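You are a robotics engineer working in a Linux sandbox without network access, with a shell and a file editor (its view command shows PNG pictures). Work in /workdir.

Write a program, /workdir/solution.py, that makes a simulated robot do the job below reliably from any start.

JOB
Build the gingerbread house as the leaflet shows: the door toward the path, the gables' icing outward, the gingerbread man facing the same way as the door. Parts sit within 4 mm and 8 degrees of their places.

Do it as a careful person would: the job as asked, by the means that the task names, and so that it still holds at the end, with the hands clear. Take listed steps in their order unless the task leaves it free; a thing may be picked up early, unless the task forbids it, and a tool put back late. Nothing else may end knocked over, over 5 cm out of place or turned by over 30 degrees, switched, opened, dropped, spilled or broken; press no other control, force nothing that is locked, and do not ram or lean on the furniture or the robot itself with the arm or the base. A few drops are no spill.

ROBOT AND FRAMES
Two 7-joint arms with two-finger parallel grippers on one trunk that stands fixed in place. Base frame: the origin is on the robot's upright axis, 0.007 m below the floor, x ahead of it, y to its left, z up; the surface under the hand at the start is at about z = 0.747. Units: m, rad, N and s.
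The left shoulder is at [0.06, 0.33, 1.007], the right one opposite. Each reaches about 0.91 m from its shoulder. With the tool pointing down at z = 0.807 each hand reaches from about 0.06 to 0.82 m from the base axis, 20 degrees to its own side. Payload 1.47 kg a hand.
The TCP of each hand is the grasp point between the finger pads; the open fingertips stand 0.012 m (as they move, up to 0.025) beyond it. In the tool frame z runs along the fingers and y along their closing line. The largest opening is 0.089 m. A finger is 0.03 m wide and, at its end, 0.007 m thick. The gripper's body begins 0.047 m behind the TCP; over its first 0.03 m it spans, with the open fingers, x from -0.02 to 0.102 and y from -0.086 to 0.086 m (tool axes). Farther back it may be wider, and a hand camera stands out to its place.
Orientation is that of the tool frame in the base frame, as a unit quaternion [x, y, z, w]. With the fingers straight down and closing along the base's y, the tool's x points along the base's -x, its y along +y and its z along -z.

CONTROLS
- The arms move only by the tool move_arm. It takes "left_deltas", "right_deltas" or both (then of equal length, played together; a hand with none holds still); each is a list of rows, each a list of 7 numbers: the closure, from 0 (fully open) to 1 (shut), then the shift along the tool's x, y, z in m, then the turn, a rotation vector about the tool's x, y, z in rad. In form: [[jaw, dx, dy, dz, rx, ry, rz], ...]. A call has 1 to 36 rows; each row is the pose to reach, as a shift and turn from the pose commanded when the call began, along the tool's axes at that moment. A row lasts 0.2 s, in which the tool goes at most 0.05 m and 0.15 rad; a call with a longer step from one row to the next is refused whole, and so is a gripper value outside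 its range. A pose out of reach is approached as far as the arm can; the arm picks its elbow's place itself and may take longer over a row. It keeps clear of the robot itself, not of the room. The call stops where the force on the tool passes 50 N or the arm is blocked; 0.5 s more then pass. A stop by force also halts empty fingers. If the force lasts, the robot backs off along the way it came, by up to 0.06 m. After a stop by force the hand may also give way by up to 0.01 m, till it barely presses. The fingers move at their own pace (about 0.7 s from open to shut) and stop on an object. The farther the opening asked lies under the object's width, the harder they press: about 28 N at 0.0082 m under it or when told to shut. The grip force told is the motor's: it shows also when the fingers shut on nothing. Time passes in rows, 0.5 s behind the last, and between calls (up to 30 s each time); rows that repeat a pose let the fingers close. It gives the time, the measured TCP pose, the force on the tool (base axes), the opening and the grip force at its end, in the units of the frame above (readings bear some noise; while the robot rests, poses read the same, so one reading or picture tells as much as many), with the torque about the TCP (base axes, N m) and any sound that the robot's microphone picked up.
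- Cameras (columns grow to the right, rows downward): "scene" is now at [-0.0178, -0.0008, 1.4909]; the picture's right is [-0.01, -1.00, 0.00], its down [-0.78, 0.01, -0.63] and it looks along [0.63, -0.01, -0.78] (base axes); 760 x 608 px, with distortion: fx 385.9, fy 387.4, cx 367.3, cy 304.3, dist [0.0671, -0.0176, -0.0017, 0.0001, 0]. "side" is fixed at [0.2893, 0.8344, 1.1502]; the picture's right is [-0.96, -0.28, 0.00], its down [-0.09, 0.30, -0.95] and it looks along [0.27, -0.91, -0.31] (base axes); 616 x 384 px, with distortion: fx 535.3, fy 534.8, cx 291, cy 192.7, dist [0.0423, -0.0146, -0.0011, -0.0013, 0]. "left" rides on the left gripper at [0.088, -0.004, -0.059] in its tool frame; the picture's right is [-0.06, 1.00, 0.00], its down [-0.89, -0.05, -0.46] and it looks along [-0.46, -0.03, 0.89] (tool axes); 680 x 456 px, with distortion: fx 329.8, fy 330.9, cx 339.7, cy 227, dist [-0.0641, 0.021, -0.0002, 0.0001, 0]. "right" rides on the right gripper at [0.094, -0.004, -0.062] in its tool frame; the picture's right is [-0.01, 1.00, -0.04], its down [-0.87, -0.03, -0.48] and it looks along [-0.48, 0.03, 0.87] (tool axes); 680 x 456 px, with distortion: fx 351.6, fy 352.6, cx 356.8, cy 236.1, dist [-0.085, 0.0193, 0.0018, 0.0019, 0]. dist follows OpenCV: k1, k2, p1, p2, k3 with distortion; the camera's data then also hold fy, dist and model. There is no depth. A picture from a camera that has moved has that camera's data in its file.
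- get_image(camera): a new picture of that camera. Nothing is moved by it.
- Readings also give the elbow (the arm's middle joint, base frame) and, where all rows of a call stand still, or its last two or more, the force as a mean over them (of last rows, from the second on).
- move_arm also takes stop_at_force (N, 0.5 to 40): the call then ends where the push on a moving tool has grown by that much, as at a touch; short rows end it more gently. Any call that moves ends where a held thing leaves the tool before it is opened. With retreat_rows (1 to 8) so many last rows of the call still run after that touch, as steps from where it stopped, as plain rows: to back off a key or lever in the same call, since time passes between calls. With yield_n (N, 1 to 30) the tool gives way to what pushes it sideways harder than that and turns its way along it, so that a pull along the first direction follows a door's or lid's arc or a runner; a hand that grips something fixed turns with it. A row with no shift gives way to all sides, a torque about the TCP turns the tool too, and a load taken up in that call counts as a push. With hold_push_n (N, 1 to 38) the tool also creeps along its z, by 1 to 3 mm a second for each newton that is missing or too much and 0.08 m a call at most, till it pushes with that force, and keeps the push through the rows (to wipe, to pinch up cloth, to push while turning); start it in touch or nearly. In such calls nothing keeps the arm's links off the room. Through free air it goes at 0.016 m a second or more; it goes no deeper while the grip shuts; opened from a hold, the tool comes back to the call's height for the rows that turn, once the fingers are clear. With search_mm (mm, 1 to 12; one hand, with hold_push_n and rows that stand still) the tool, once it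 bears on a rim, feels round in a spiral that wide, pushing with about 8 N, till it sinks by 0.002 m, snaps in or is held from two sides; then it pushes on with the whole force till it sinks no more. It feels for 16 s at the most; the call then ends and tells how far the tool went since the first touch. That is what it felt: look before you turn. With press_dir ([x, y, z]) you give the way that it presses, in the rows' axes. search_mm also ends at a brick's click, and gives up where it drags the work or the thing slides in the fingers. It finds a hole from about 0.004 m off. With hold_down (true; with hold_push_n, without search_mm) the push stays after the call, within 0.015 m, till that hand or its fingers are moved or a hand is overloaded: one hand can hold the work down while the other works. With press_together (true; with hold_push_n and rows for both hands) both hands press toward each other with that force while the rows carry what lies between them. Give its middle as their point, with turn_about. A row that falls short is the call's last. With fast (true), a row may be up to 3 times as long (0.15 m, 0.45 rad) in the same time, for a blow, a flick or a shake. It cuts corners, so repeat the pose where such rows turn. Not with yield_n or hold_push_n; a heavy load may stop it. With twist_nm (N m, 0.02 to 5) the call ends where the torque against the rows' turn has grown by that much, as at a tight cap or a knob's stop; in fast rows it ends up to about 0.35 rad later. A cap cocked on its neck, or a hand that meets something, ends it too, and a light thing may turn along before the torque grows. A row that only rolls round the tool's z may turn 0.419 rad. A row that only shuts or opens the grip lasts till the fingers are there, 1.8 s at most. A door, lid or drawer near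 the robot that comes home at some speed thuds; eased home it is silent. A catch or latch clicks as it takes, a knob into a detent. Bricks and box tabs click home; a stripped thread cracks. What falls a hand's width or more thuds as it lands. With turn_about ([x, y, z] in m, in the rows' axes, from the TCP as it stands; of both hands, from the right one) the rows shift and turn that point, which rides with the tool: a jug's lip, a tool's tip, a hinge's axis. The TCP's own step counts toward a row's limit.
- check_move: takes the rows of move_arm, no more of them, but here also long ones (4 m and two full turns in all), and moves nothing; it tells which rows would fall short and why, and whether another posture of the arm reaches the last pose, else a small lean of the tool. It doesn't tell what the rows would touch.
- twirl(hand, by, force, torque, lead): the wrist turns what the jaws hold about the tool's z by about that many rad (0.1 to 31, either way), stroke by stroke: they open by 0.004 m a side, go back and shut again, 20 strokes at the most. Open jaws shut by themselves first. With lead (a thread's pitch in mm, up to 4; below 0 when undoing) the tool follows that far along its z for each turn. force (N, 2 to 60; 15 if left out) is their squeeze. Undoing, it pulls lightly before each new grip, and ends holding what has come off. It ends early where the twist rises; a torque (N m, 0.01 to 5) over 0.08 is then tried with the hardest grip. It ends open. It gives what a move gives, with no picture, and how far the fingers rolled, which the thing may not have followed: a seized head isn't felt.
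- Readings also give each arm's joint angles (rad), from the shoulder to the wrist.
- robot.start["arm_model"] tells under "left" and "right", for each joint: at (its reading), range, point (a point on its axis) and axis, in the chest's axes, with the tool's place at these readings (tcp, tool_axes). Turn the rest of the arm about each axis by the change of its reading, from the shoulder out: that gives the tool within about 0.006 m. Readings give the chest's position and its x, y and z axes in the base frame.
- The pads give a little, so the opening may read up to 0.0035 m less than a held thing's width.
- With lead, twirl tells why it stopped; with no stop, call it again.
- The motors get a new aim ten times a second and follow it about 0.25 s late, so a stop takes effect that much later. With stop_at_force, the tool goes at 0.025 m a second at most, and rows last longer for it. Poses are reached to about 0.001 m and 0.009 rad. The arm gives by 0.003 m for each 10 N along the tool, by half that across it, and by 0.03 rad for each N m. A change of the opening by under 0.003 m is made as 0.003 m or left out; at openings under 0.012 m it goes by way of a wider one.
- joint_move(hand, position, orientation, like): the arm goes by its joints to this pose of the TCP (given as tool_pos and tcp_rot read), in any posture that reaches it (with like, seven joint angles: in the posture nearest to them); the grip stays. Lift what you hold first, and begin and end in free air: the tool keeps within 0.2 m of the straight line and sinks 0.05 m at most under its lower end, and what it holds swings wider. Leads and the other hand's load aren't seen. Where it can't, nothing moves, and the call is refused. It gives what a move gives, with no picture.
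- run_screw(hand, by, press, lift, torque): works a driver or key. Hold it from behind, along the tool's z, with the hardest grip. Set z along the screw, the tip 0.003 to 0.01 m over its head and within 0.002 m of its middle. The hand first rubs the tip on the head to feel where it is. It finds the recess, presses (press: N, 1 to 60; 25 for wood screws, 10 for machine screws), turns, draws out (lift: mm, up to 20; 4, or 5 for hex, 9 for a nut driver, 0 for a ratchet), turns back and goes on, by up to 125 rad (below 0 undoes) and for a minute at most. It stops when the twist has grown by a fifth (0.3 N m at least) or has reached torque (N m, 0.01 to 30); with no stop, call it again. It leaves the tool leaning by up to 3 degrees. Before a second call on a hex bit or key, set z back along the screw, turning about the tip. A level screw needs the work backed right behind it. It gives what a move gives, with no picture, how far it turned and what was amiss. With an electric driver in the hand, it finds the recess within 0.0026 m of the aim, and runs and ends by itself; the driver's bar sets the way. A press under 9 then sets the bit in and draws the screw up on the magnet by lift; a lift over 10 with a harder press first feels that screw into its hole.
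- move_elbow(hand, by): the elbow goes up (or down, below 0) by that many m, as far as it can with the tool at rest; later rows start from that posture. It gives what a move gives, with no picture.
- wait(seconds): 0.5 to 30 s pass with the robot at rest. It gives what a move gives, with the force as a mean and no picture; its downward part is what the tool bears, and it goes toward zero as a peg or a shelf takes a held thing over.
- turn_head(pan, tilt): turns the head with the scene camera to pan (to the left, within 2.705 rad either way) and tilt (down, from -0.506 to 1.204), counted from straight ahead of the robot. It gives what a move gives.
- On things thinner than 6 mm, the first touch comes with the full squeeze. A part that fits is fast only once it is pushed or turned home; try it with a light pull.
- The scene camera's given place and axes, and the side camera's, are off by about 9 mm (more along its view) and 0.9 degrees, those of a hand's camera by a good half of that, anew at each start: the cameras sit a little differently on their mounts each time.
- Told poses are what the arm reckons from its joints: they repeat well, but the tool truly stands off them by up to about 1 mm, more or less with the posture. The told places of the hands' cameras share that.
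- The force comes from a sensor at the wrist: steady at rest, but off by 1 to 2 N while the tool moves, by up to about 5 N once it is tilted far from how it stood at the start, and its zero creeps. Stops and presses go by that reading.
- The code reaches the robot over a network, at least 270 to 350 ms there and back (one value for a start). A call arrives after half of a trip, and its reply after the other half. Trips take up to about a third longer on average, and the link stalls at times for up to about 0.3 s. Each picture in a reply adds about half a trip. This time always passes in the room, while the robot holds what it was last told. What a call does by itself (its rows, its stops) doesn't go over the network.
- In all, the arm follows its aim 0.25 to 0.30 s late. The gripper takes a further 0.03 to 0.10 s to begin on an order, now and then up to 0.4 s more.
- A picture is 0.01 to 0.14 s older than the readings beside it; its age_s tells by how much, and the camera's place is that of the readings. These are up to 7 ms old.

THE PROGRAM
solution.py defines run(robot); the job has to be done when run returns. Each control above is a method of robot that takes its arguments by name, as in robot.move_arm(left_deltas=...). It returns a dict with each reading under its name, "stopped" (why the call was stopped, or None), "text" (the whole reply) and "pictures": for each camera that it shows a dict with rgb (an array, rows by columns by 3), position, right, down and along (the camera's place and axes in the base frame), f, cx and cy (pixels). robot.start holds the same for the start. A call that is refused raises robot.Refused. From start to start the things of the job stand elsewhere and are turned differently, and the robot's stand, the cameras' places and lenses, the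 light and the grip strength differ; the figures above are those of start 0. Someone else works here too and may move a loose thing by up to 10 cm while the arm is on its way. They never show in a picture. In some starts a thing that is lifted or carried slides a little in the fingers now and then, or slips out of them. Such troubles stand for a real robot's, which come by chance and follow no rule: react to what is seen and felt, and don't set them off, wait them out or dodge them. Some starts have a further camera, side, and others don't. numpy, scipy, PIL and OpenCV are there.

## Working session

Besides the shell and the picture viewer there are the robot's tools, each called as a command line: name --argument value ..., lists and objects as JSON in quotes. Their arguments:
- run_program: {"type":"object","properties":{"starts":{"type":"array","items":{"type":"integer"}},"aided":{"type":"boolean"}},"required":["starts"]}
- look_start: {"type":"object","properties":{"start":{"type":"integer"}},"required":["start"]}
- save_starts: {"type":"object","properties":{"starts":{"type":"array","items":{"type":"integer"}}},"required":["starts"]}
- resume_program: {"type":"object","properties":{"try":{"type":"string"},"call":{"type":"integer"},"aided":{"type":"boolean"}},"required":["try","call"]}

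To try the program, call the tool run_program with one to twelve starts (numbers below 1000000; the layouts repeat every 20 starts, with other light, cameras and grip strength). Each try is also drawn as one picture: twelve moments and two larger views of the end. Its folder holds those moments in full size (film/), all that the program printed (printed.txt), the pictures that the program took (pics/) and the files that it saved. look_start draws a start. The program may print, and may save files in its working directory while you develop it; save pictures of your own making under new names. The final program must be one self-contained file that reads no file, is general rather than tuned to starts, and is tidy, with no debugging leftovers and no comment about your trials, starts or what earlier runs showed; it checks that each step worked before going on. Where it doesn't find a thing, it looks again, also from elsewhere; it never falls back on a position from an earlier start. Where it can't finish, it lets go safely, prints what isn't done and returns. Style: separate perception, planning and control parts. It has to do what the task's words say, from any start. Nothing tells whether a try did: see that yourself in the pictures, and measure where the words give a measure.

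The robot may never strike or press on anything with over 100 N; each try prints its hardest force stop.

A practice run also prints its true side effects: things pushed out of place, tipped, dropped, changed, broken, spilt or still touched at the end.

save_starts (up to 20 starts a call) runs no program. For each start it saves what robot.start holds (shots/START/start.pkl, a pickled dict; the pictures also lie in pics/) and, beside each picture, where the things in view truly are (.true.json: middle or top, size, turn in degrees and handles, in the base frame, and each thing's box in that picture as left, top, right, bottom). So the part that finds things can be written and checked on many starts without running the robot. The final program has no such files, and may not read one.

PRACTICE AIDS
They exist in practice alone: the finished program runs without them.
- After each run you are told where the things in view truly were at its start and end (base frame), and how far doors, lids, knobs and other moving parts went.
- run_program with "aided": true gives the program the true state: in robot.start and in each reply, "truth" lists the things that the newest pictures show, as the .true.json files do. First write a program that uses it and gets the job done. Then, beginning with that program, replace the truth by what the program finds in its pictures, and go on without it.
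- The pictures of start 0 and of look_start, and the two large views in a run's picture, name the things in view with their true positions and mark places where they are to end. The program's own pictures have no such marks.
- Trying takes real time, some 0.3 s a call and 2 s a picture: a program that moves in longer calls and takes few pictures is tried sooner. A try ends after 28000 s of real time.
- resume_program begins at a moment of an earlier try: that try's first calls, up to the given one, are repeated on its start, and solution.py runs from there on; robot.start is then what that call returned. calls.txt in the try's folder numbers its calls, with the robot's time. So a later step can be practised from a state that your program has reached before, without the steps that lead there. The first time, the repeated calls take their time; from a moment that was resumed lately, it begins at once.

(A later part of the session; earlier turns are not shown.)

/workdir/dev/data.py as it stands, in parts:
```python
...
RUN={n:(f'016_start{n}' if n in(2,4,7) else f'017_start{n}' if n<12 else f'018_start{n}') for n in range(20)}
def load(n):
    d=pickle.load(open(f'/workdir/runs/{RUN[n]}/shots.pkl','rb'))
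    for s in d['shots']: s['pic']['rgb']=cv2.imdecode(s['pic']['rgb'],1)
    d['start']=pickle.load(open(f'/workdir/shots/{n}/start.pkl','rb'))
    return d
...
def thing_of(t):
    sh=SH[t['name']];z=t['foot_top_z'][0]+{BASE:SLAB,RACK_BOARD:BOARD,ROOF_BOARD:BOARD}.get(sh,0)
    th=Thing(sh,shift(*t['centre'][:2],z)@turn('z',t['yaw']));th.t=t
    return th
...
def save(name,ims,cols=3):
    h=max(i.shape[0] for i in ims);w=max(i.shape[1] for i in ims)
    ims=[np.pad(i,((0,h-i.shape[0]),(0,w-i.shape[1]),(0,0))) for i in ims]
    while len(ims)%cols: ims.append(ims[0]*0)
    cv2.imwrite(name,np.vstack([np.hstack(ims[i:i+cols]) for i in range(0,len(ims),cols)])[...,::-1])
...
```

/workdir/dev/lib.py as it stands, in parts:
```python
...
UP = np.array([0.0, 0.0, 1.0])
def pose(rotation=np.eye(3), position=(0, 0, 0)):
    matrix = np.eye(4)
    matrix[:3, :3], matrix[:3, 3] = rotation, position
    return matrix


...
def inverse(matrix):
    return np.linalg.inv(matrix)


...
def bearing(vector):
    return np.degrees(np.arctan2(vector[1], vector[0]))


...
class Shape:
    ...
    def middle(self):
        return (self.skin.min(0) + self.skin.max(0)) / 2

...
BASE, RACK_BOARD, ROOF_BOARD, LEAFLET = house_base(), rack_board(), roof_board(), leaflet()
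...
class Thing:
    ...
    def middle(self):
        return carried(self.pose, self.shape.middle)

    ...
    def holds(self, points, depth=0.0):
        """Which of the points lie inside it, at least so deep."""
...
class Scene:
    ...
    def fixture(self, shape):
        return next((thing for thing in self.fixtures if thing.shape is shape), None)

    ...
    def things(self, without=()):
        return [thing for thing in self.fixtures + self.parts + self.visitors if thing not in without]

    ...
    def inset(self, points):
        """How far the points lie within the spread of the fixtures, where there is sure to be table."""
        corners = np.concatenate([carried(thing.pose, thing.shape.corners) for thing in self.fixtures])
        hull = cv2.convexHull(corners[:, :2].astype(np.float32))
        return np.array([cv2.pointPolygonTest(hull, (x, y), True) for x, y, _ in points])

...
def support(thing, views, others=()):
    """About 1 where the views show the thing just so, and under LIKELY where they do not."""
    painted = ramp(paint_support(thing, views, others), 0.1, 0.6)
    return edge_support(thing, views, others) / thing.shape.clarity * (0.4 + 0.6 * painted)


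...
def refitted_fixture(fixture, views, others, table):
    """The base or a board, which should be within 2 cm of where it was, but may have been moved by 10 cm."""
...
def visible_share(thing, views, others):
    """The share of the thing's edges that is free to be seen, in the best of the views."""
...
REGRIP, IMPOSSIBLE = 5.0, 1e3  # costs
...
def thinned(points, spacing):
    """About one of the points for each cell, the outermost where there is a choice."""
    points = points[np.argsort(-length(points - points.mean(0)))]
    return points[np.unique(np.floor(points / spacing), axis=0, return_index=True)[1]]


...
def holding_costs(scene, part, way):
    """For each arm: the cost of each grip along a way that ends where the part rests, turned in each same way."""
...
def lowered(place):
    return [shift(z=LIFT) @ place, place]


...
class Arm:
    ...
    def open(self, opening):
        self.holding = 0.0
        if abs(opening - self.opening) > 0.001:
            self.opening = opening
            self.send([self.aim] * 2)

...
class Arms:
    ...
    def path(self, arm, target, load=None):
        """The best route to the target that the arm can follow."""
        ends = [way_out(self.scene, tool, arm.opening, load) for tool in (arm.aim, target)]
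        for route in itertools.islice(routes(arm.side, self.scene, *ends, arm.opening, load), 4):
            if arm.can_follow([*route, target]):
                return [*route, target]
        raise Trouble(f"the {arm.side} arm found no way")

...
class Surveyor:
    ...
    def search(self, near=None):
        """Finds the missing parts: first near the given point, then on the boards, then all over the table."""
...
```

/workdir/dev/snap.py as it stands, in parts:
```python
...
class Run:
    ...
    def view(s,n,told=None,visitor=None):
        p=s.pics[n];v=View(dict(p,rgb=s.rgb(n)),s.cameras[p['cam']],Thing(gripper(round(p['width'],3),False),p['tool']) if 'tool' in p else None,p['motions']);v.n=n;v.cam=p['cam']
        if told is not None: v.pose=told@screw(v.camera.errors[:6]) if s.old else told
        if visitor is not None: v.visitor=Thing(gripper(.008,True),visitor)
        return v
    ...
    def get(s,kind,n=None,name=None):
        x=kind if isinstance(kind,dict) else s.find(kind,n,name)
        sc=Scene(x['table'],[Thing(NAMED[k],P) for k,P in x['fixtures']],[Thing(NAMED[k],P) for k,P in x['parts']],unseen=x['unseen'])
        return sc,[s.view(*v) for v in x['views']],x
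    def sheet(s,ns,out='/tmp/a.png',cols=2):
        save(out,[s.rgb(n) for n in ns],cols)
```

View /tmp/a.png

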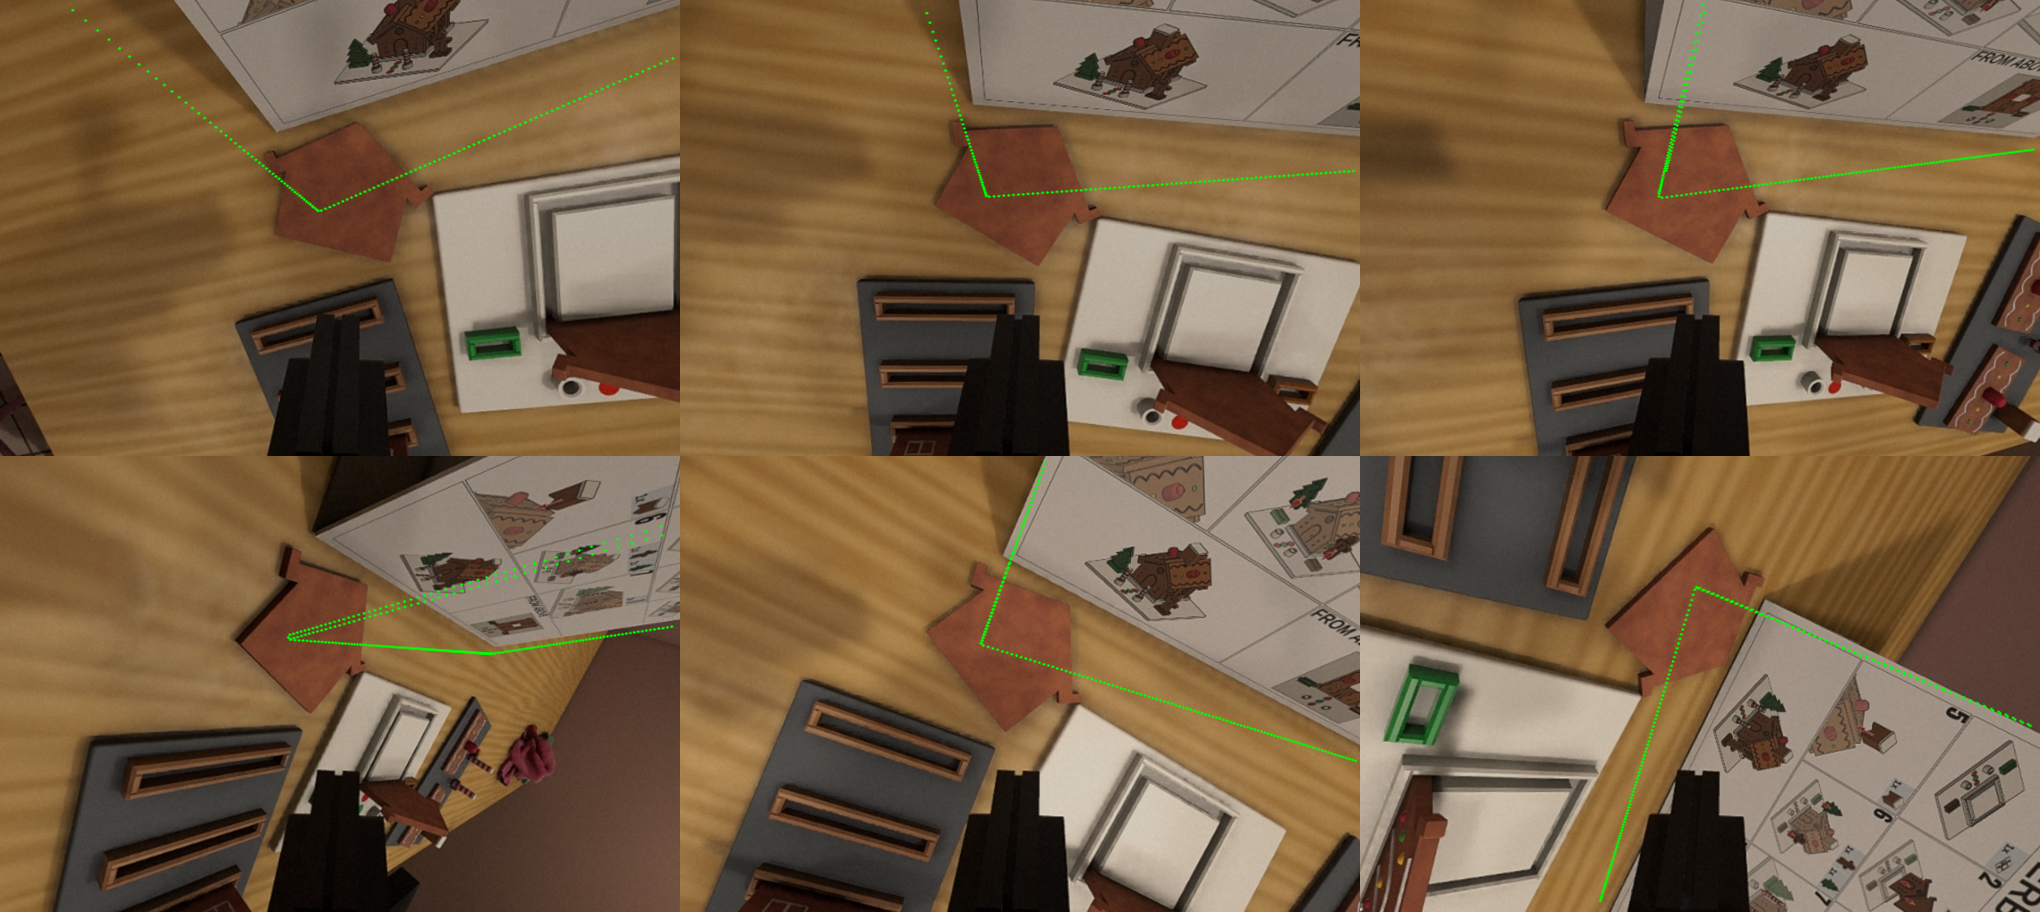

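```bash
cd /workdir && cat > /tmp/t3.py <<'E'
import sys;sys.path.insert(0,'/workdir/dev')
from data import *
import re
tr={}
for n in range(20):
    for f in glob.glob(f'/workdir/shots/{n}/pics/*.true.json'):
        for t in json.load(open(f))['things']:
            if t['name'] in('gingerbread leaflet','house base'): tr[n,t['name'][0]]=t
print(tr[2,'g'])
for d in sorted(glob.glob('/workdir/runs/0[34][0-9]_start*/rec.pkl')):
    if not re.search('/0(39|43|36|40)_',d): continue
    n=int(re.search(r'start(\d+)',d)[1]);r=pickle.load(open(d,'rb'))
    s=[s for s in r['snaps'] if s['kind']=='plan']
    if not s: continue
    F=dict(s[0]['fixtures']);t=tr[n%20,'g'];b=tr[n%20,'h']
    if 'leaflet' not in F: print(n,'none');continue
    P=F['leaflet'];B=F['house base']
    rel=inverse(B)@P; trel=inverse(thing_of(b).pose)@thing_of(t).pose
    print(n,n%20,((rel-trel)[:3,3]*1000).round(),round(bearing(rel[:,0])-bearing(trel[:,0]),1),'| true rel',(trel[:2,3]*1000).round(),round(bearing(trel[:,0])))
E
python3 /tmp/t3.py
```

```text
Traceback (most recent call last):
  File "/tmp/t3.py", line 9, in <module>
    print(tr[2,'g'])
          ~~^^^^^^^
KeyError: (2, 'g')
```

```bash
cd /workdir && sed -i "s/^print(tr\[2,'g'\])/for n in range(20):\n    for s in pickle.load(open(f'\/workdir\/runs\/{RUN[n]}\/shots.pkl','rb'))['shots']:\n        for t in s['truth'] or []:\n            if t['name'] in('gingerbread leaflet','house base'): tr[n,t['name'][0]]=t\nprint(tr[2,'g'])/" /tmp/t3.py && python3 /tmp/t3.py
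```

```text
{'name': 'gingerbread leaflet', 'centre': [0.896, 0.041, 0.879], 'size': [0.42, 0.193, 0.265], 'yaw': -85.0, 'tilt': 0, 'foot_top_z': [0.747, 1.012]}
80 0 [ 1. -1. -3.] -0.4 | true rel [ -55. -296.] 157
81 1 [-1. 22. -4.] -0.8 | true rel [120. 255.] -4
82 2 [ 2.  2. -3.] -0.9 | true rel [-43. 246.] 16
83 3 [ 8. -2. -4.] -1.1 | true rel [ 81. 286.] -10
84 4 [ 2.  1. -3.] 0.5 | true rel [ -5. 280.] 7
85 5 [-1.  0. -3.] 1.7 | true rel [ 60. 258.] 1
86 6 [-15.  36.  -4.] 0.4 | true rel [  9. 279.] 18
87 7 [-0.  2. -4.] -0.1 | true rel [ 29. 270.] 14
88 8 [ 1. -1. -3.] -0.4 | true rel [ 282. -111.] -98
89 9 [ 5.  8. -3.] -0.9 | true rel [-29. 256.] 4
90 10 [ 1.  4. -3.] 1.2 | true rel [124. 230.] -6
99 19 [ 3.  2. -4.] -0.1 | true rel [-258.  157.] 76
100 0 [-26. -43.  -4.] -1.8 | true rel [ -55. -296.] 157
104 4 [-11.  46.  -4.] 0.4 | true rel [ -5. 280.] 7
110 10 [ 3.  1. -3.] -1.0 | true rel [124. 230.] -6
87 7 [ 0.  2. -3.] -0.2 | true rel [ 29. 270.] 14
91 11 [ -4. -21.  -3.] 2.4 | true rel [-40. 255.] -2
92 12 [-2.  0. -4.] 0.7 | true rel [-147.  228.] 20
93 13 [-3.  3. -4.] 0.3 | true rel [ 59. 260.] -5
94 14 [ 1.  1. -4.] -1.3 | true rel [-31. 266.] 2
95 15 [ 0. -1. -4.] -0.1 | true rel [  5. 306.] 6
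96 16 [-0.  1. -3.] -0.5 | true rel [-74. 247.] 13
97 17 [ 2. -4. -3.] -0.6 | true rel [258.  63.] -79
98 18 [ 4. 57. -4.] 0.8 | true rel [110. 274.] -13
201 1 [-5.  3. -4.] 0.0 | true rel [120. 255.] -4
202 2 [-0.  5. -3.] -0.5 | true rel [-43. 246.] 16
203 3 [ 2. -1. -4.] -0.4 | true rel [ 81. 286.] -10
205 5 [ 4.  3. -3.] -0.9 | true rel [ 60. 258.] 1
206 6 [-2. -1. -3.] 0.3 | true rel [  9. 279.] 18
208 8 [-28.  17.  -3.] 0.1 | true rel [ 282. -111.] -98
209 9 [ -8. -19.  -3.] 1.0 | true rel [-29. 256.] 4
217 17 [ 3. -5. -3.] -0.6 | true rel [258.  63.] -79
219 19 [-5.  1. -3.] 0.6 | true rel [-258.  157.] 76
220 0 [ 1.  1. -4.] 0.2 | true rel [ -55. -296.] 157
111 11 [ -2. -12.  -4.] 1.8 | true rel [-40. 255.] -2
112 12 [-1.  9. -3.] -1.0 | true rel [-147.  228.] 20
113 13 [-9.  8. -3.] 1.5 | true rel [ 59. 260.] -5
114 14 [-5. -2. -4.] 0.3 | true rel [-31. 266.] 2
115 15 [  6. -21.  -4.] -2.5 | true rel [  5. 306.] 6
116 16 [ 0.  2. -3.] -0.4 | true rel [-74. 247.] 13
117 17 [ 4. -2. -3.] 0.8 | true rel [258.  63.] -79
118 18 [ 2.  1. -4.] -1.0 | true rel [110. 274.] -13
119 19 [-3. -6. -3.] 2.4 | true rel [-258.  157.] 76
120 0 [ 4. -0. -3.] 0.5 | true rel [ -55. -296.] 157
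121 1 [-8. 57. -4.] -0.2 | true rel [120. 255.] -4
122 2 [ 5. -1. -4.] -1.8 | true rel [-43. 246.] 16
```

```bash
cd /workdir; cat > /tmp/t4.py <<'E'
import sys;sys.path.insert(0,'/workdir/dev')
from snap import *
import time
r=Run('043_start122')
for n in (176,213,244,276):
    sc,views,x=r.get('plan',n)
    p=next(q for q in sc.parts if q.shape is WINDOW_GABLE)
    print(n,p.middle*1000,'apex dir',bearing(p.pose[:,2]), 'inset',sc.inset([p.middle]))
    if n in(176,276):continue
    skin=thinned(p.points,.004)+.001*UP
    t=time.time()
    for X in np.arange(.82,.59,-.015):
        row=''
        for Y in np.arange(.50,.15,-.015):
            d=np.array([X,Y,p.middle[2]])-p.middle
            s=sum(o.holds(skin+d,.002 if o.shape is not LEAFLET else -.003).sum() for o in sc.things(without=[p]))
            if s>5: row+='#';continue
            c=min(v.min() for v in holding_costs(sc,p,lowered(pose(position=d)@p.pose)).values())
            ins=sc.inset([p.middle+d])[0]>-.02
            row+=('G' if ins else 'g') if c<IMPOSSIBLE else ('.' if ins else ' ')
        print('%.3f'%X,row)
    print(time.time()-t)
sc,views,x=r.get('scan',175)
r.sheet([v.n for v in views][1:7],'/tmp/a.png',3)
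E
python3 /tmp/t4.py
```

```text
Traceback (most recent call last):
  File "/tmp/t4.py", line 6, in <module>
    sc,views,x=r.get('plan',n)
               ~~~~~^^^^^^^^^^
  File "/workdir/dev/snap.py", line 20, in get
    x=kind if isinstance(kind,dict) else s.find(kind,n,name)
                                         ~~~~~~^^^^^^^^^^^^^
  File "/workdir/dev/snap.py", line 18, in find
    def find(s,kind,n,name=None): return next(x for x in s.snaps if x['kind']==kind and x['n']==n and name in(None,x.get('name')))
                                         ~~~~^^^^^^^^^^^^^^^^^^^^^^^^^^^^^^^^^^^^^^^^^^^^^^^^^^^^^^^^^^^^^^^^^^^^^^^^^^^^^^^^^^^^^
StopIteration
```

View /tmp/a.png

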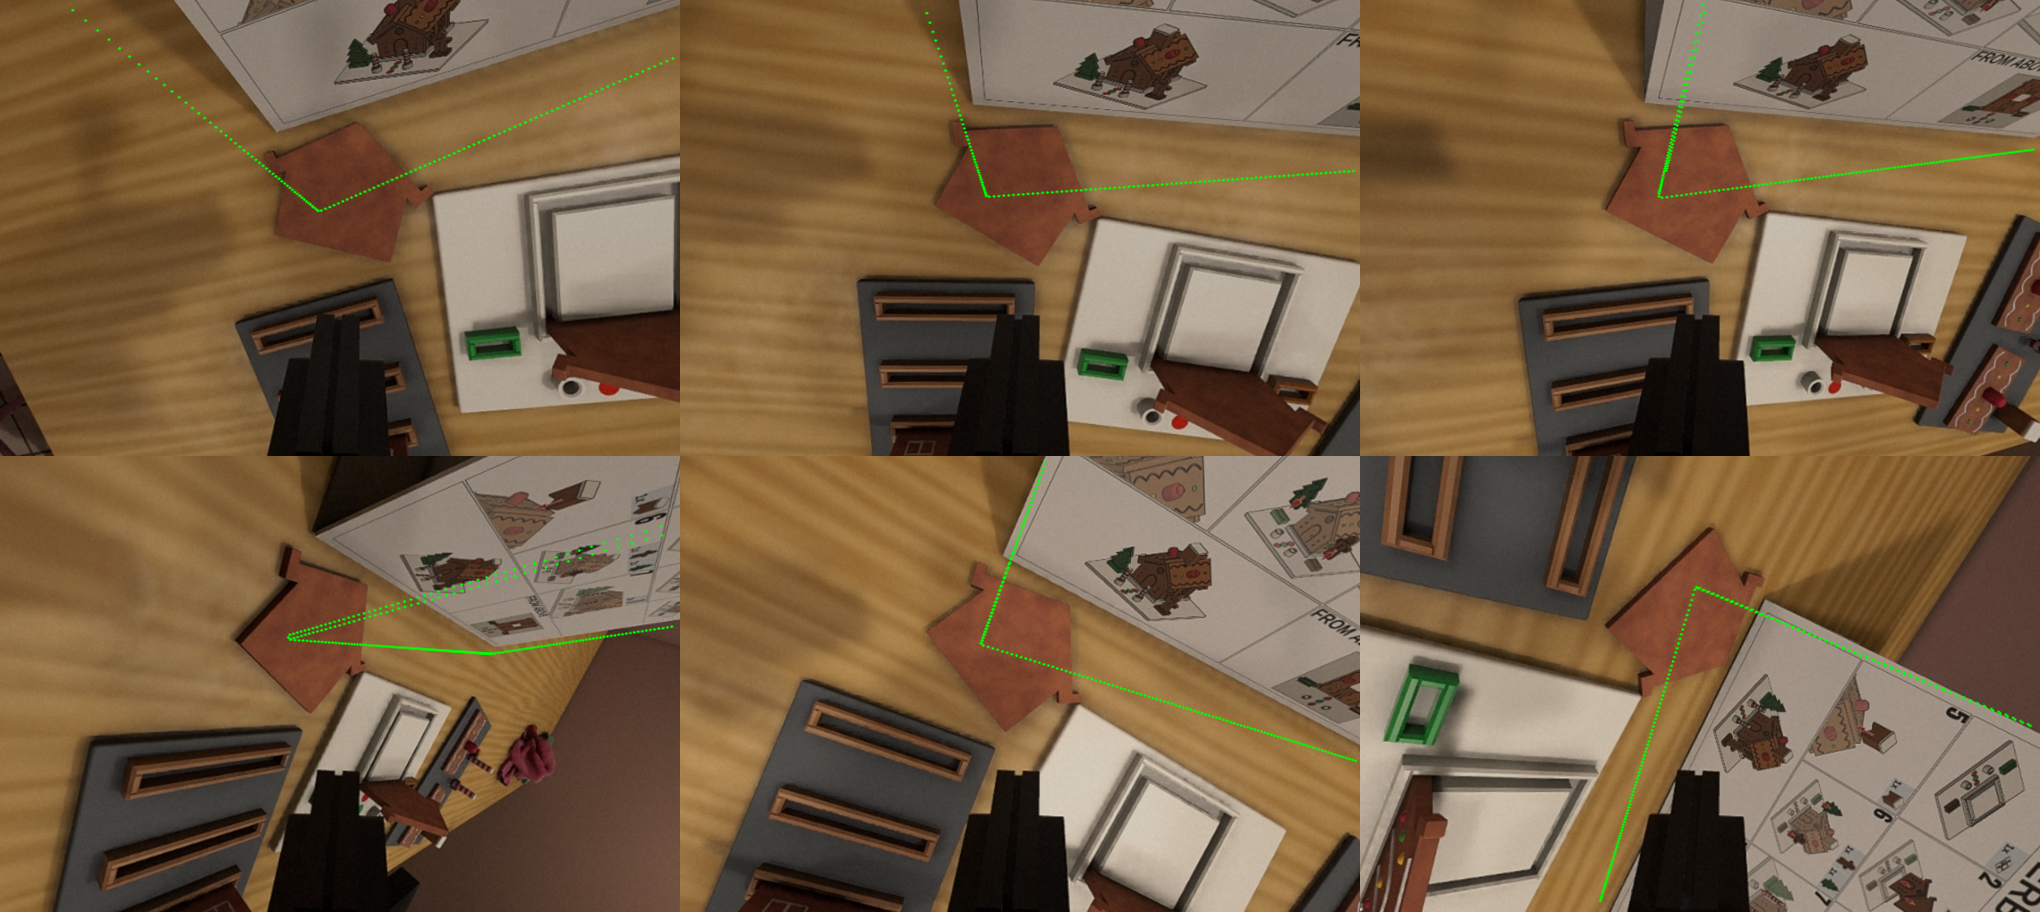

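```bash
cd /workdir && sed -i 's/(176,213,244,276)/(175,212,243,275)/; s/in(176,276)/in(175,275)/' /tmp/t4.py && python3 /tmp/t4.py
```

```text
175 [760.65 208.49 771.28] apex dir -4.226489424637474 inset [0.11]
212 [809.71 228.91 750.04] apex dir -39.69245394442578 inset [0.07]
0.820             ..##########
0.805    ggggggggg..##########
0.790 ggggggggggg....#########
0.775 gggggggggg##############
0.760 gggggggggg##############
0.745 ggggg  #################
0.730 ggggggg#################
0.715 ggggggg#################
0.700 ggggggg#################
0.685 ggggggg#################
0.670 ggggggg#################
0.655 ggggggg#################
0.640 ggggggg#################
0.625 ggggggg#################
0.610 ggggggg#################
0.595 gggggg##################
7.713681221008301
243 [807.67 254.98 750.08] apex dir -38.92981577508737 inset [0.05]
0.820             .###########
0.805             ..##########
0.790            ....#########
0.775            #...#########
0.760           .#############
0.745       ggggG#############
0.730  ggggggggGG#############
0.715 gggggggggGG#############
0.700 gggggggggGG#############
0.685 gggggggggGG#############
0.670 gggggggggG##############
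0.655 gggggggggG##############
0.640 gggggggggG##############
0.625 gggggggggG##############
0.610 gggggggggG##############
0.595 gggggggggG##############
9.491645336151123
275 [785.36 327.23 753.65] apex dir -32.79782511736299 inset [-0.01]
```

View /tmp/a.png

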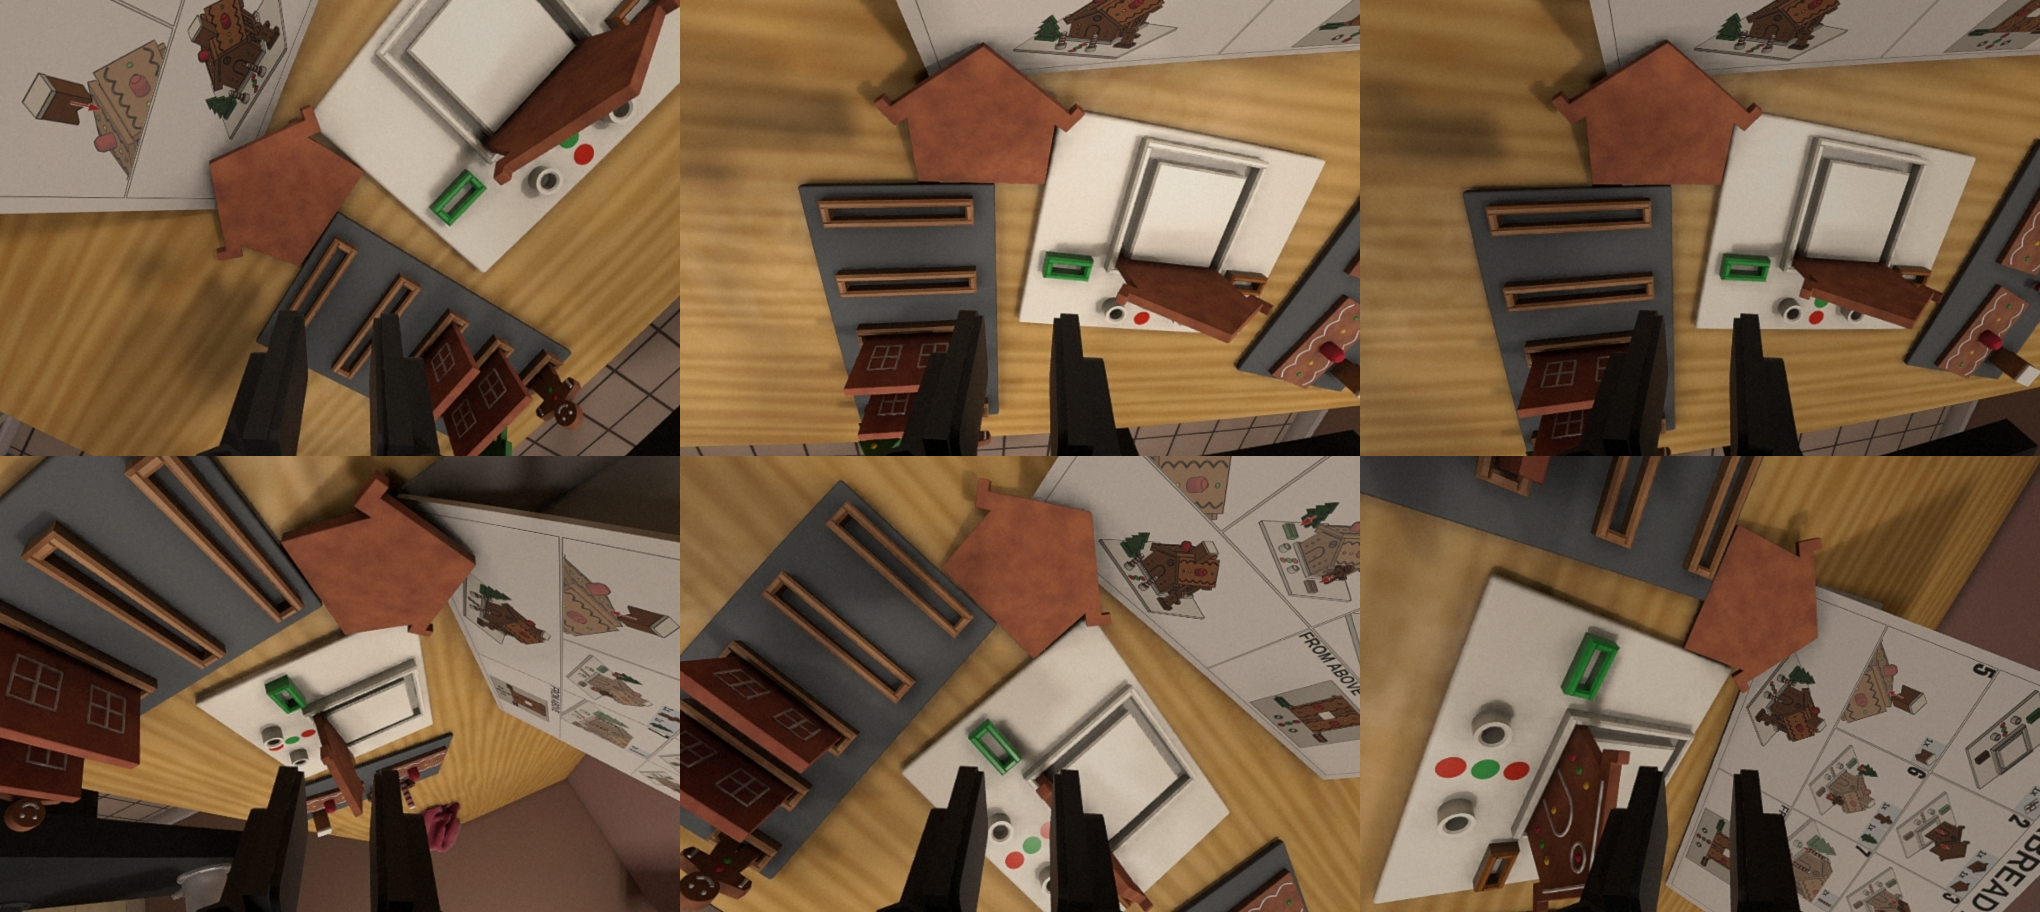

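```bash
cd /workdir && sed -n 62,133p src/10_models.py; cat dev/t_drops.py | head -50; cat dev/drops.py | tail -32
```

```text
    def prism(self, outline, low, high, frame=IDENTITY, colour=None, edges=True):
        lower, upper = (carried(frame, np.c_[outline, np.full(len(outline), h)]) for h in (low, high))
        axis = frame[:3, 2]
        sides = np.cross(unit(np.roll(lower, -1, 0) - lower), axis)
        if edges:
            self.loop(outline, low, frame, -1)
            self.loop(outline, high, frame)
            for k in range(len(outline)):
                self.line(lower[k], upper[k], sides[k - 1], sides[k])
        for piece in trapezoids(outline):
            corners = carried(frame, np.c_[piece, np.full(4, low)])
            normals = np.cross(unit(np.roll(corners, -1, 0) - corners), axis)
            normals[0], normals[2] = -frame[:3, 1], frame[:3, 1]
            planes = np.r_[np.c_[normals, dot(normals, corners)],
                           [[*-axis, -axis @ lower[0]], [*axis, axis @ upper[0]]]]
            self.solids = np.concatenate([self.solids, planes[None]])
        inside = filling(outline)
        faces = [(carried(frame, np.c_[inside, np.full(len(inside), h)]), s * axis)
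                 for h, s in ((low, -1), (high, 1))]
        rim = [lower, upper]
        for k in range(len(outline)):
            foot = beads(lower[k], lower[(k + 1) % len(outline)], SPACING)
            wall = foot[:, None] + beads(low * axis, high * axis, SPACING) - low * axis
            faces.append((wall.reshape(-1, 3), sides[k]))
            rim += [foot, foot + (high - low) * axis]
        self.skin = np.concatenate([self.skin, *rim, *(points for points, _ in faces)])
        for points, normal in faces if colour else ():
            self.coat(colour, points, normal)

    def coat(self, colour, points, normal):
        patch = np.stack([points, np.broadcast_to(normal, points.shape)], 1)
        self.paint[colour] = np.concatenate([self.paint.get(colour, np.zeros((0, 2, 3))), patch])

    def pipe(self, drawing, frame=UPRIGHT):
        """A line of white icing on a plate."""
        corners = carried(frame, np.c_[drawing, np.full(len(drawing), THICKNESS / 2 + 0.0005)])
        for start, end in zip(corners, corners[1:]):
            self.line(start, end, frame[:3, 2], frame[:3, 2])
        self.icing = self.edges[len(self.form.edges):]

    def iced(self, name):
        """A part of this form, to pipe icing on."""
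        shape = copy(self)
        shape.name = name
        return shape

    @cached_property
    def middle(self):
        return (self.skin.min(0) + self.skin.max(0)) / 2

    @cached_property
    def corners(self):
        return np.array(list(itertools.product(*zip(self.skin.min(0), self.skin.max(0)))))

    @cached_property
    def twins(self):
        """All turns that keep the form."""
        return [a @ b for a in self.same for b in self.alike]

    @cached_property
    def radius(self):
        return length(self.skin - self.middle).max()


def filling(outline, spacing=SPACING):
    """Points spread over the inside of a polygon."""
    low, high = outline.min(0), outline.max(0)
    axes = [beads(low[k:k + 1], high[k:k + 1], spacing)[:, 0] for k in (0, 1)]
    contour = (outline * 1000).astype(np.float32)
    return np.array([p for p in itertools.product(*axes)
                     if cv2.pointPolygonTest(contour, (p[0] * 1000, p[1] * 1000), True) > 0.2])

from drops import *
import time
D=pickle.load(open(f'/workdir/dev/drops{sys.argv[1]}.pkl','rb'));only=list(map(int,sys.argv[2:]));res={}
for i,x in enumerate(D):
    if only and i not in only: continue
    sc=unpack(x);p=sc.parts[-1];up=p.pose[2,:3].copy();h=(p.middle[2]-sc.table)*1e3;loc=carried(inverse(sc.fixture(BASE).pose),p.middle)*1e3;chain=[];t=time.time()
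    while len(chain)<7 and sc.house()[x['step']] is None:
        m=next(next_moves(sc,sc.house().index(None)),None)
        if m is None: chain.append('NONE');break
        chain.append('%s%.0f:%.0f'%(m.side[0],m.grip.width*1e3,m.cost));m.part.pose=m.entry[-1]
        if not m.grip.width: chain[-1]='DRAG%.0f'%(length((m.entry[1]-m.entry[0])[:3,3])*1e3);m.part.pose=fall(model(replace(sc,parts=[q for q in sc.parts if q is not m.part]),m.part.shape),shift(z=.002)@m.part.pose,np.random.default_rng(0))
    res[i]=chain
    print(sys.argv[1],i,p.shape.name.split()[-1],'at %.1f'%x['at'],'up',up.round(1),'h %.0f'%h,loc[:2].round(),*chain,'%.0fs'%(time.time()-t),flush=True)
def model(scene,shape):
    meshes={};body=''
    def geoms(sh):
        if sh is STICK: return '<geom type="cylinder" size=".006 .0275" pos="0 0 .0275" condim="6"/>'
        g=''
        for k,v in enumerate(pieces(sh)):
            n='%s%d'%(sh.name.replace(' ',''),k);meshes[n]=v;g+='<geom type="mesh" mesh="%s"/>'%n
        return g
    for t in scene.things(): body+='<body pos="%s" quat="%s">%s</body>'%(fmt(t.pose[:3,3]),fmt(quat(t.pose)),geoms(t.shape))
    body+='<body><freejoint/>%s</body>'%geoms(shape)
    return mujoco.MjModel.from_xml_string('<mujoco><option timestep=".001" cone="elliptic"><flag multiccd="enable"/></option><default><geom friction=".5 .003 .0003" solref=".004 1"/></default><asset>%s</asset><worldbody><geom type="plane" size="2 2 .1" pos="0 0 %f"/>%s</worldbody></mujoco>'%(''.join('<mesh name="%s" vertex="%s"/>'%(n,fmt(v)) for n,v in meshes.items()),scene.table,body))
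def fall(m,P,rng):
    d=mujoco.MjData(m);d.qpos[:3]=P[:3,3];d.qpos[3:]=quat(P);d.qvel[:]=np.r_[rng.normal(0,.03,3),rng.normal(0,1.5,3)]
    mujoco.mj_step(m,d,1500)
    return pose(Rotation.from_quat(np.roll(d.qpos[3:],-1)).as_matrix(),d.qpos[:3].copy())
def pack(sc): return dict(table=sc.table,fixtures=[(t.shape.name,t.pose) for t in sc.fixtures],parts=[(t.shape.name,t.pose) for t in sc.parts])
def unpack(x): return Scene(x['table'],[Thing(NAMED[k],P) for k,P in x['fixtures']],[Thing(NAMED[k],P) for k,P in x['parts']],unseen=0.0)
if __name__=='__main__':
    rng=np.random.default_rng(int(sys.argv[1]));out=[]
    for name in sys.argv[2:]:
        snaps=pickle.load(open(f'/workdir/runs/{name}/rec.pkl','rb'))['snaps'];seen=set()
        for x in snaps:
            if x['kind']!='plan' or x['step'] in seen: continue
            seen.add(x['step']);sc=unpack(x);mv=next(next_moves(sc,x['step']));sc.parts.remove(mv.part)
            a,b=shift(z=LIFT)@mv.tools[0],shift(z=.02)@mv.entry[0]@mv.grip.tool
            path=next(routes(mv.side,sc,a,b,mv.grip.width,carried(inverse(mv.grip.tool),mv.part.shape.skin)))
            rows=in_steps(path,.005);m=model(sc,mv.part.shape)
            for k in rng.integers(0,len(rows),4):
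                P=fall(m,rows[k]@inverse(mv.grip.tool),rng)
                out.append(dict(pack(replace(sc,parts=sc.parts+[Thing(mv.part.shape,P)])),step=x['step'],run=name,at=k/len(rows)))
        print(name,len(out),flush=True)
    pickle.dump(out,open(f'/workdir/dev/drops{sys.argv[1]}.pkl','wb'))
```

```bash
cd /workdir && cat > dev/heads.py <<'E'
# collects the first head picture and the first scene of each traced run
import sys;sys.path.insert(0,'/workdir/dev')
from snap import *
import re
out={}
for d in sorted(glob.glob('/workdir/runs/0[34][0-9]_start*/rec.pkl')):
    if not re.search('/0(39|43|40)_',d): continue
    name=d.split('/')[-2];r=Run(name)
    s=[s for s in r.snaps if s['kind']=='plan']
    if not s: continue
    n=min(k for k,p in r.pics.items() if p['cam']=='scene')
    out[name]=(r.pics[n],{k:s[0][k] for k in('table','fixtures','parts')})
pickle.dump(out,open('/workdir/dev/heads.pkl','wb'))
ims=[];seen=set()
for name,(p,x) in out.items():
    l=int(name.split('start')[1])%20
    if l in seen: continue
    seen.add(l);im=cv2.resize(cv2.imdecode(p['rgb'],1),None,fx=.5,fy=.5,interpolation=cv2.INTER_AREA);cv2.putText(im,str(l),(5,20),0,.7,(0,255,0),2);ims.append(im)
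save('/tmp/a.png',ims,5)
E
python3 dev/heads.py
```

```text
(no output)
```

View /tmp/a.png

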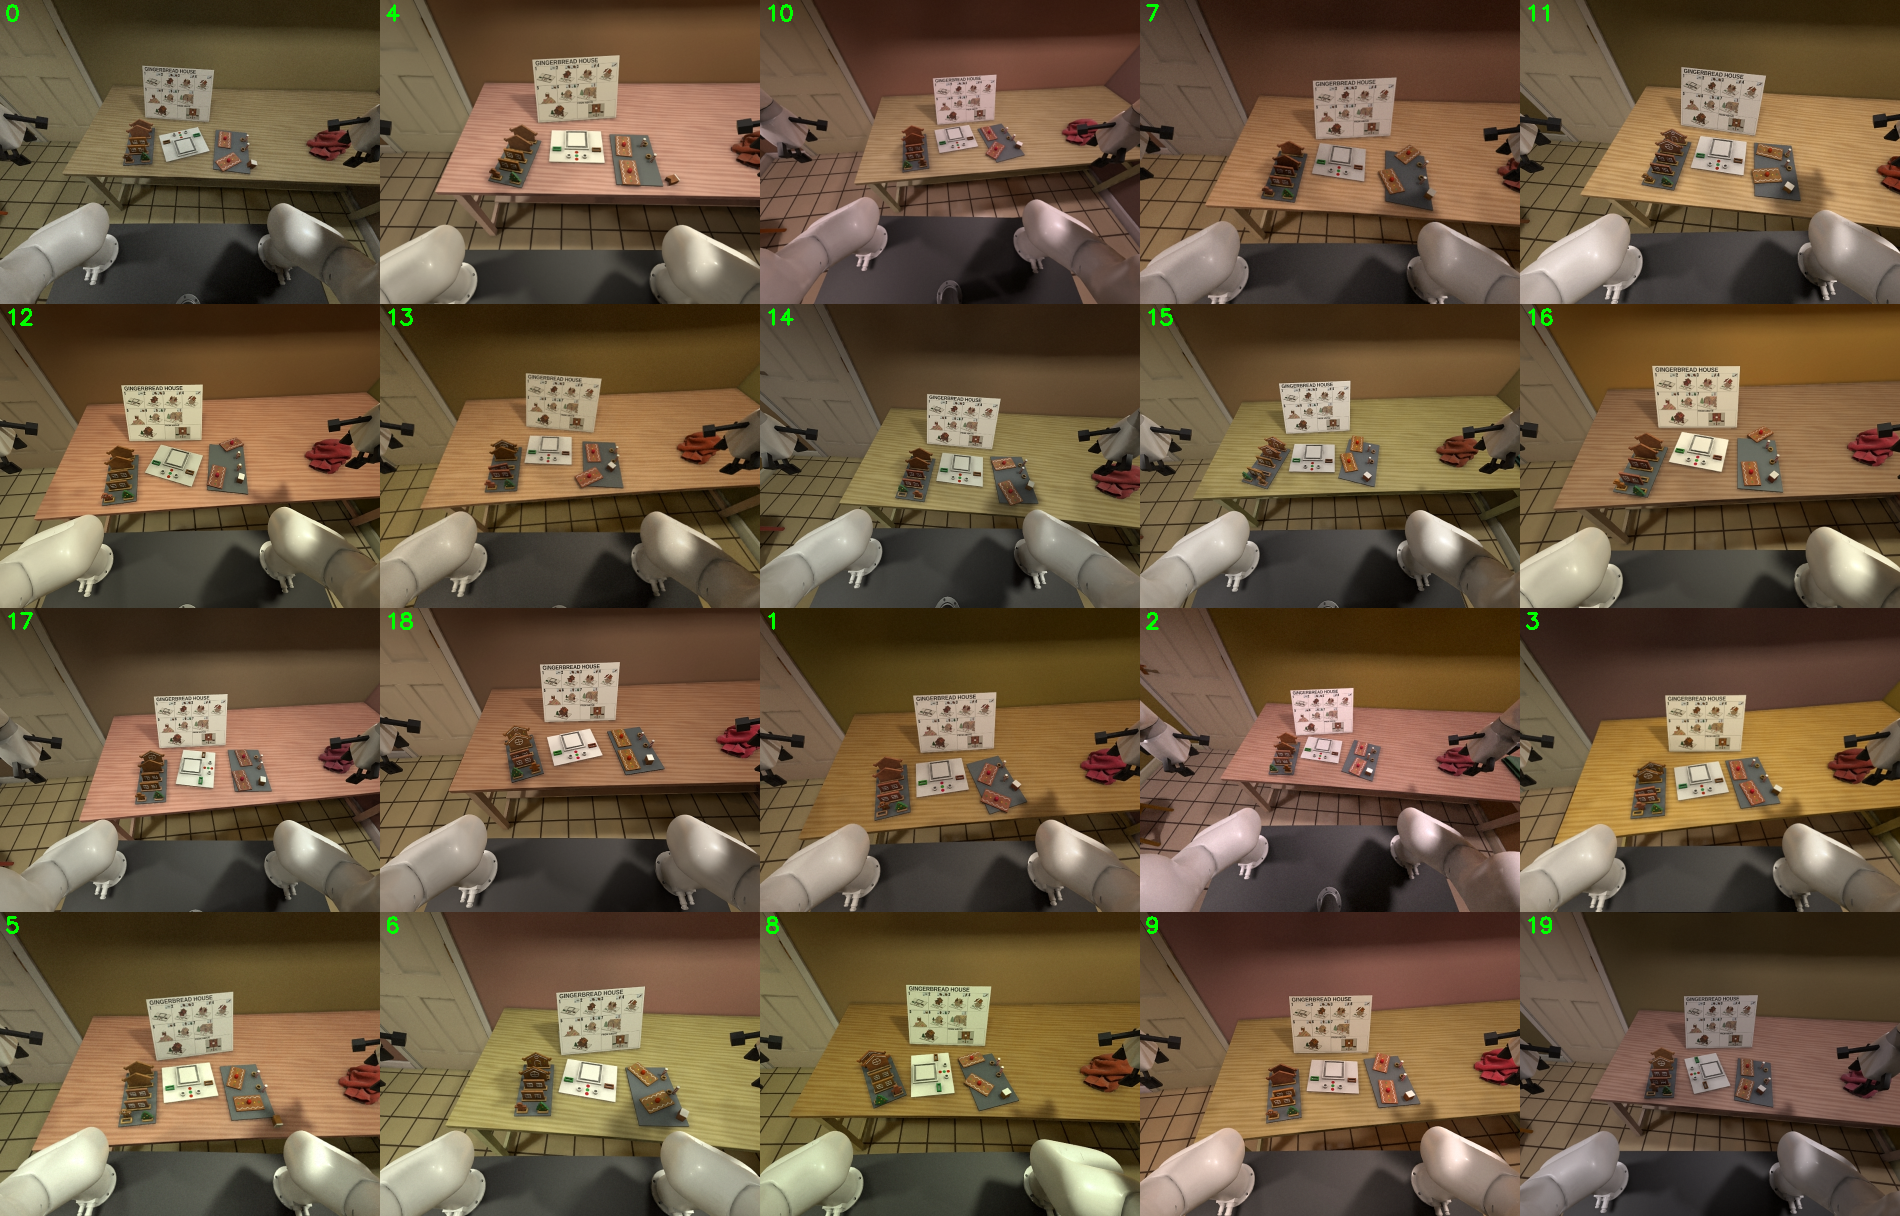

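```bash
cd /workdir && cp -r src dev/old/src_043 && cat > dev/t_leaf.py <<'E'
import sys;sys.path.insert(0,'/workdir/dev')
from snap import *
import time
tr={}
for n in range(20):
    for s in pickle.load(open(f'/workdir/runs/{RUN[n]}/shots.pkl','rb'))['shots']:
        for t in s['truth'] or []:
            if t['name'] in('gingerbread leaflet','house base'): tr[n,t['name'][0]]=t
def err(P,B,n):
    rel=inverse(B)@P; trel=inverse(thing_of(tr[n%20,'h']).pose)@thing_of(tr[n%20,'g']).pose;d=inverse(trel)@rel
    return '%4.0f %4.0f %5.1f'%(*(d[:2,3]*1000),bearing(d[:,0]))
for name in sys.argv[1:]:
    r=Run(name);n=int(name.split('start')[1])
    x=next(s for s in r.snaps if s['kind']=='scan');sc,sv,_=r.get(x)
    ns=[k for k,p in sorted(r.pics.items()) if p['cam']!='scene'][:12]
    views=[r.view(k) for k in ns];L=sc.fixture(LEAFLET);B=sc.fixture(BASE).pose
    others=[t for t in sc.fixtures if t is not L]
    t=time.time()
    f=refitted_fixture(L,views,others,sc.table)
    print(name,'was',err(L.pose,B,n),'%.2f'%support(L,views,others),'share %.2f'%visible_share(L,views,others),'now',err(f.pose,B,n),'%.2f'%f.score,'%.0fs'%(time.time()-t),end=' | ');t=time.time()
    f=refitted_fixture(L,sv,others,sc.table)
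    print('scan share %.2f'%visible_share(L,sv,others),err(f.pose,B,n),'%.2f'%f.score,'%.0fs'%(time.time()-t),flush=True)
E
(python3 dev/t_leaf.py 039_start98 039_start100 039_start104 043_start121 040_start208 043_start115 039_start91 > /tmp/o1 2>&1 &  python3 dev/t_leaf.py 040_start209 043_start111 043_start112 043_start113 043_start119 043_start122 039_start110 > /tmp/o2 2>&1; wait); cat /tmp/o1 /tmp/o2
```

```text
039_start98 was   -9   57   0.8 0.09 share 0.41 now    2    1  -0.5 1.53 6s | scan share 0.32    0   11  -1.2 0.99 0s
039_start100 was    7   49  -1.8 0.07 share 0.40 now   -0    1   0.0 1.56 5s | scan share 0.33   -0   11  -2.1 0.86 0s
039_start104 was   -5   47   0.4 0.08 share 0.45 now   -2    4   0.0 1.13 1s | scan share 0.44    1    3   0.0 1.12 0s
043_start121 was  -12   56  -0.2 0.08 share 0.45 now -209    4  -0.4 0.61 5s | scan share 0.42    0    3  -0.5 1.23 3s
040_start208 was  -13  -30   0.1 0.08 share 0.52 now    3    0  -0.5 1.60 1s | scan share 0.46    3    2  -0.5 1.26 0s
043_start115 was    4  -22  -2.5 0.05 share 0.45 now    1    0  -0.7 1.65 1s | scan share 0.31    1    2  -0.5 1.13 0s
039_start91 was   -3  -21   2.4 0.18 share 0.41 now   -2    1   0.5 1.55 1s | scan share 0.40   -3    2   0.6 1.00 0s
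040_start209 was  -10  -18   1.0 0.15 share 0.49 now    1    0  -0.3 1.56 1s | scan share 0.41   -0    3  -0.4 0.96 1s
043_start111 was   -2  -12   1.8 0.05 share 0.38 now   -1    0   0.5 1.50 1s | scan share 0.39   -3    3   0.2 1.03 0s
043_start112 was    2    9  -1.0 0.41 share 0.46 now    2    2  -0.3 1.53 1s | scan share 0.39    1    5  -0.8 1.01 1s
043_start113 was   -9    7   1.5 0.51 share 0.47 now   -1    1   0.2 1.61 1s | scan share 0.45   -2    2   0.1 1.21 0s
043_start119 was   -6    1   2.4 0.45 share 0.39 now   -1    2   1.3 1.04 0s | scan share 0.48   -1    2   1.6 1.03 0s
043_start122 was    4   -2  -1.8 0.29 share 0.41 now    2    0  -0.6 1.51 1s | scan share 0.34    3    1  -0.7 1.10 0s
039_start110 was    3    2  -1.0 0.59 share 0.46 now   -1    2   0.9 1.55 1s | scan share 0.35   -1    1   0.8 1.22 0s
```

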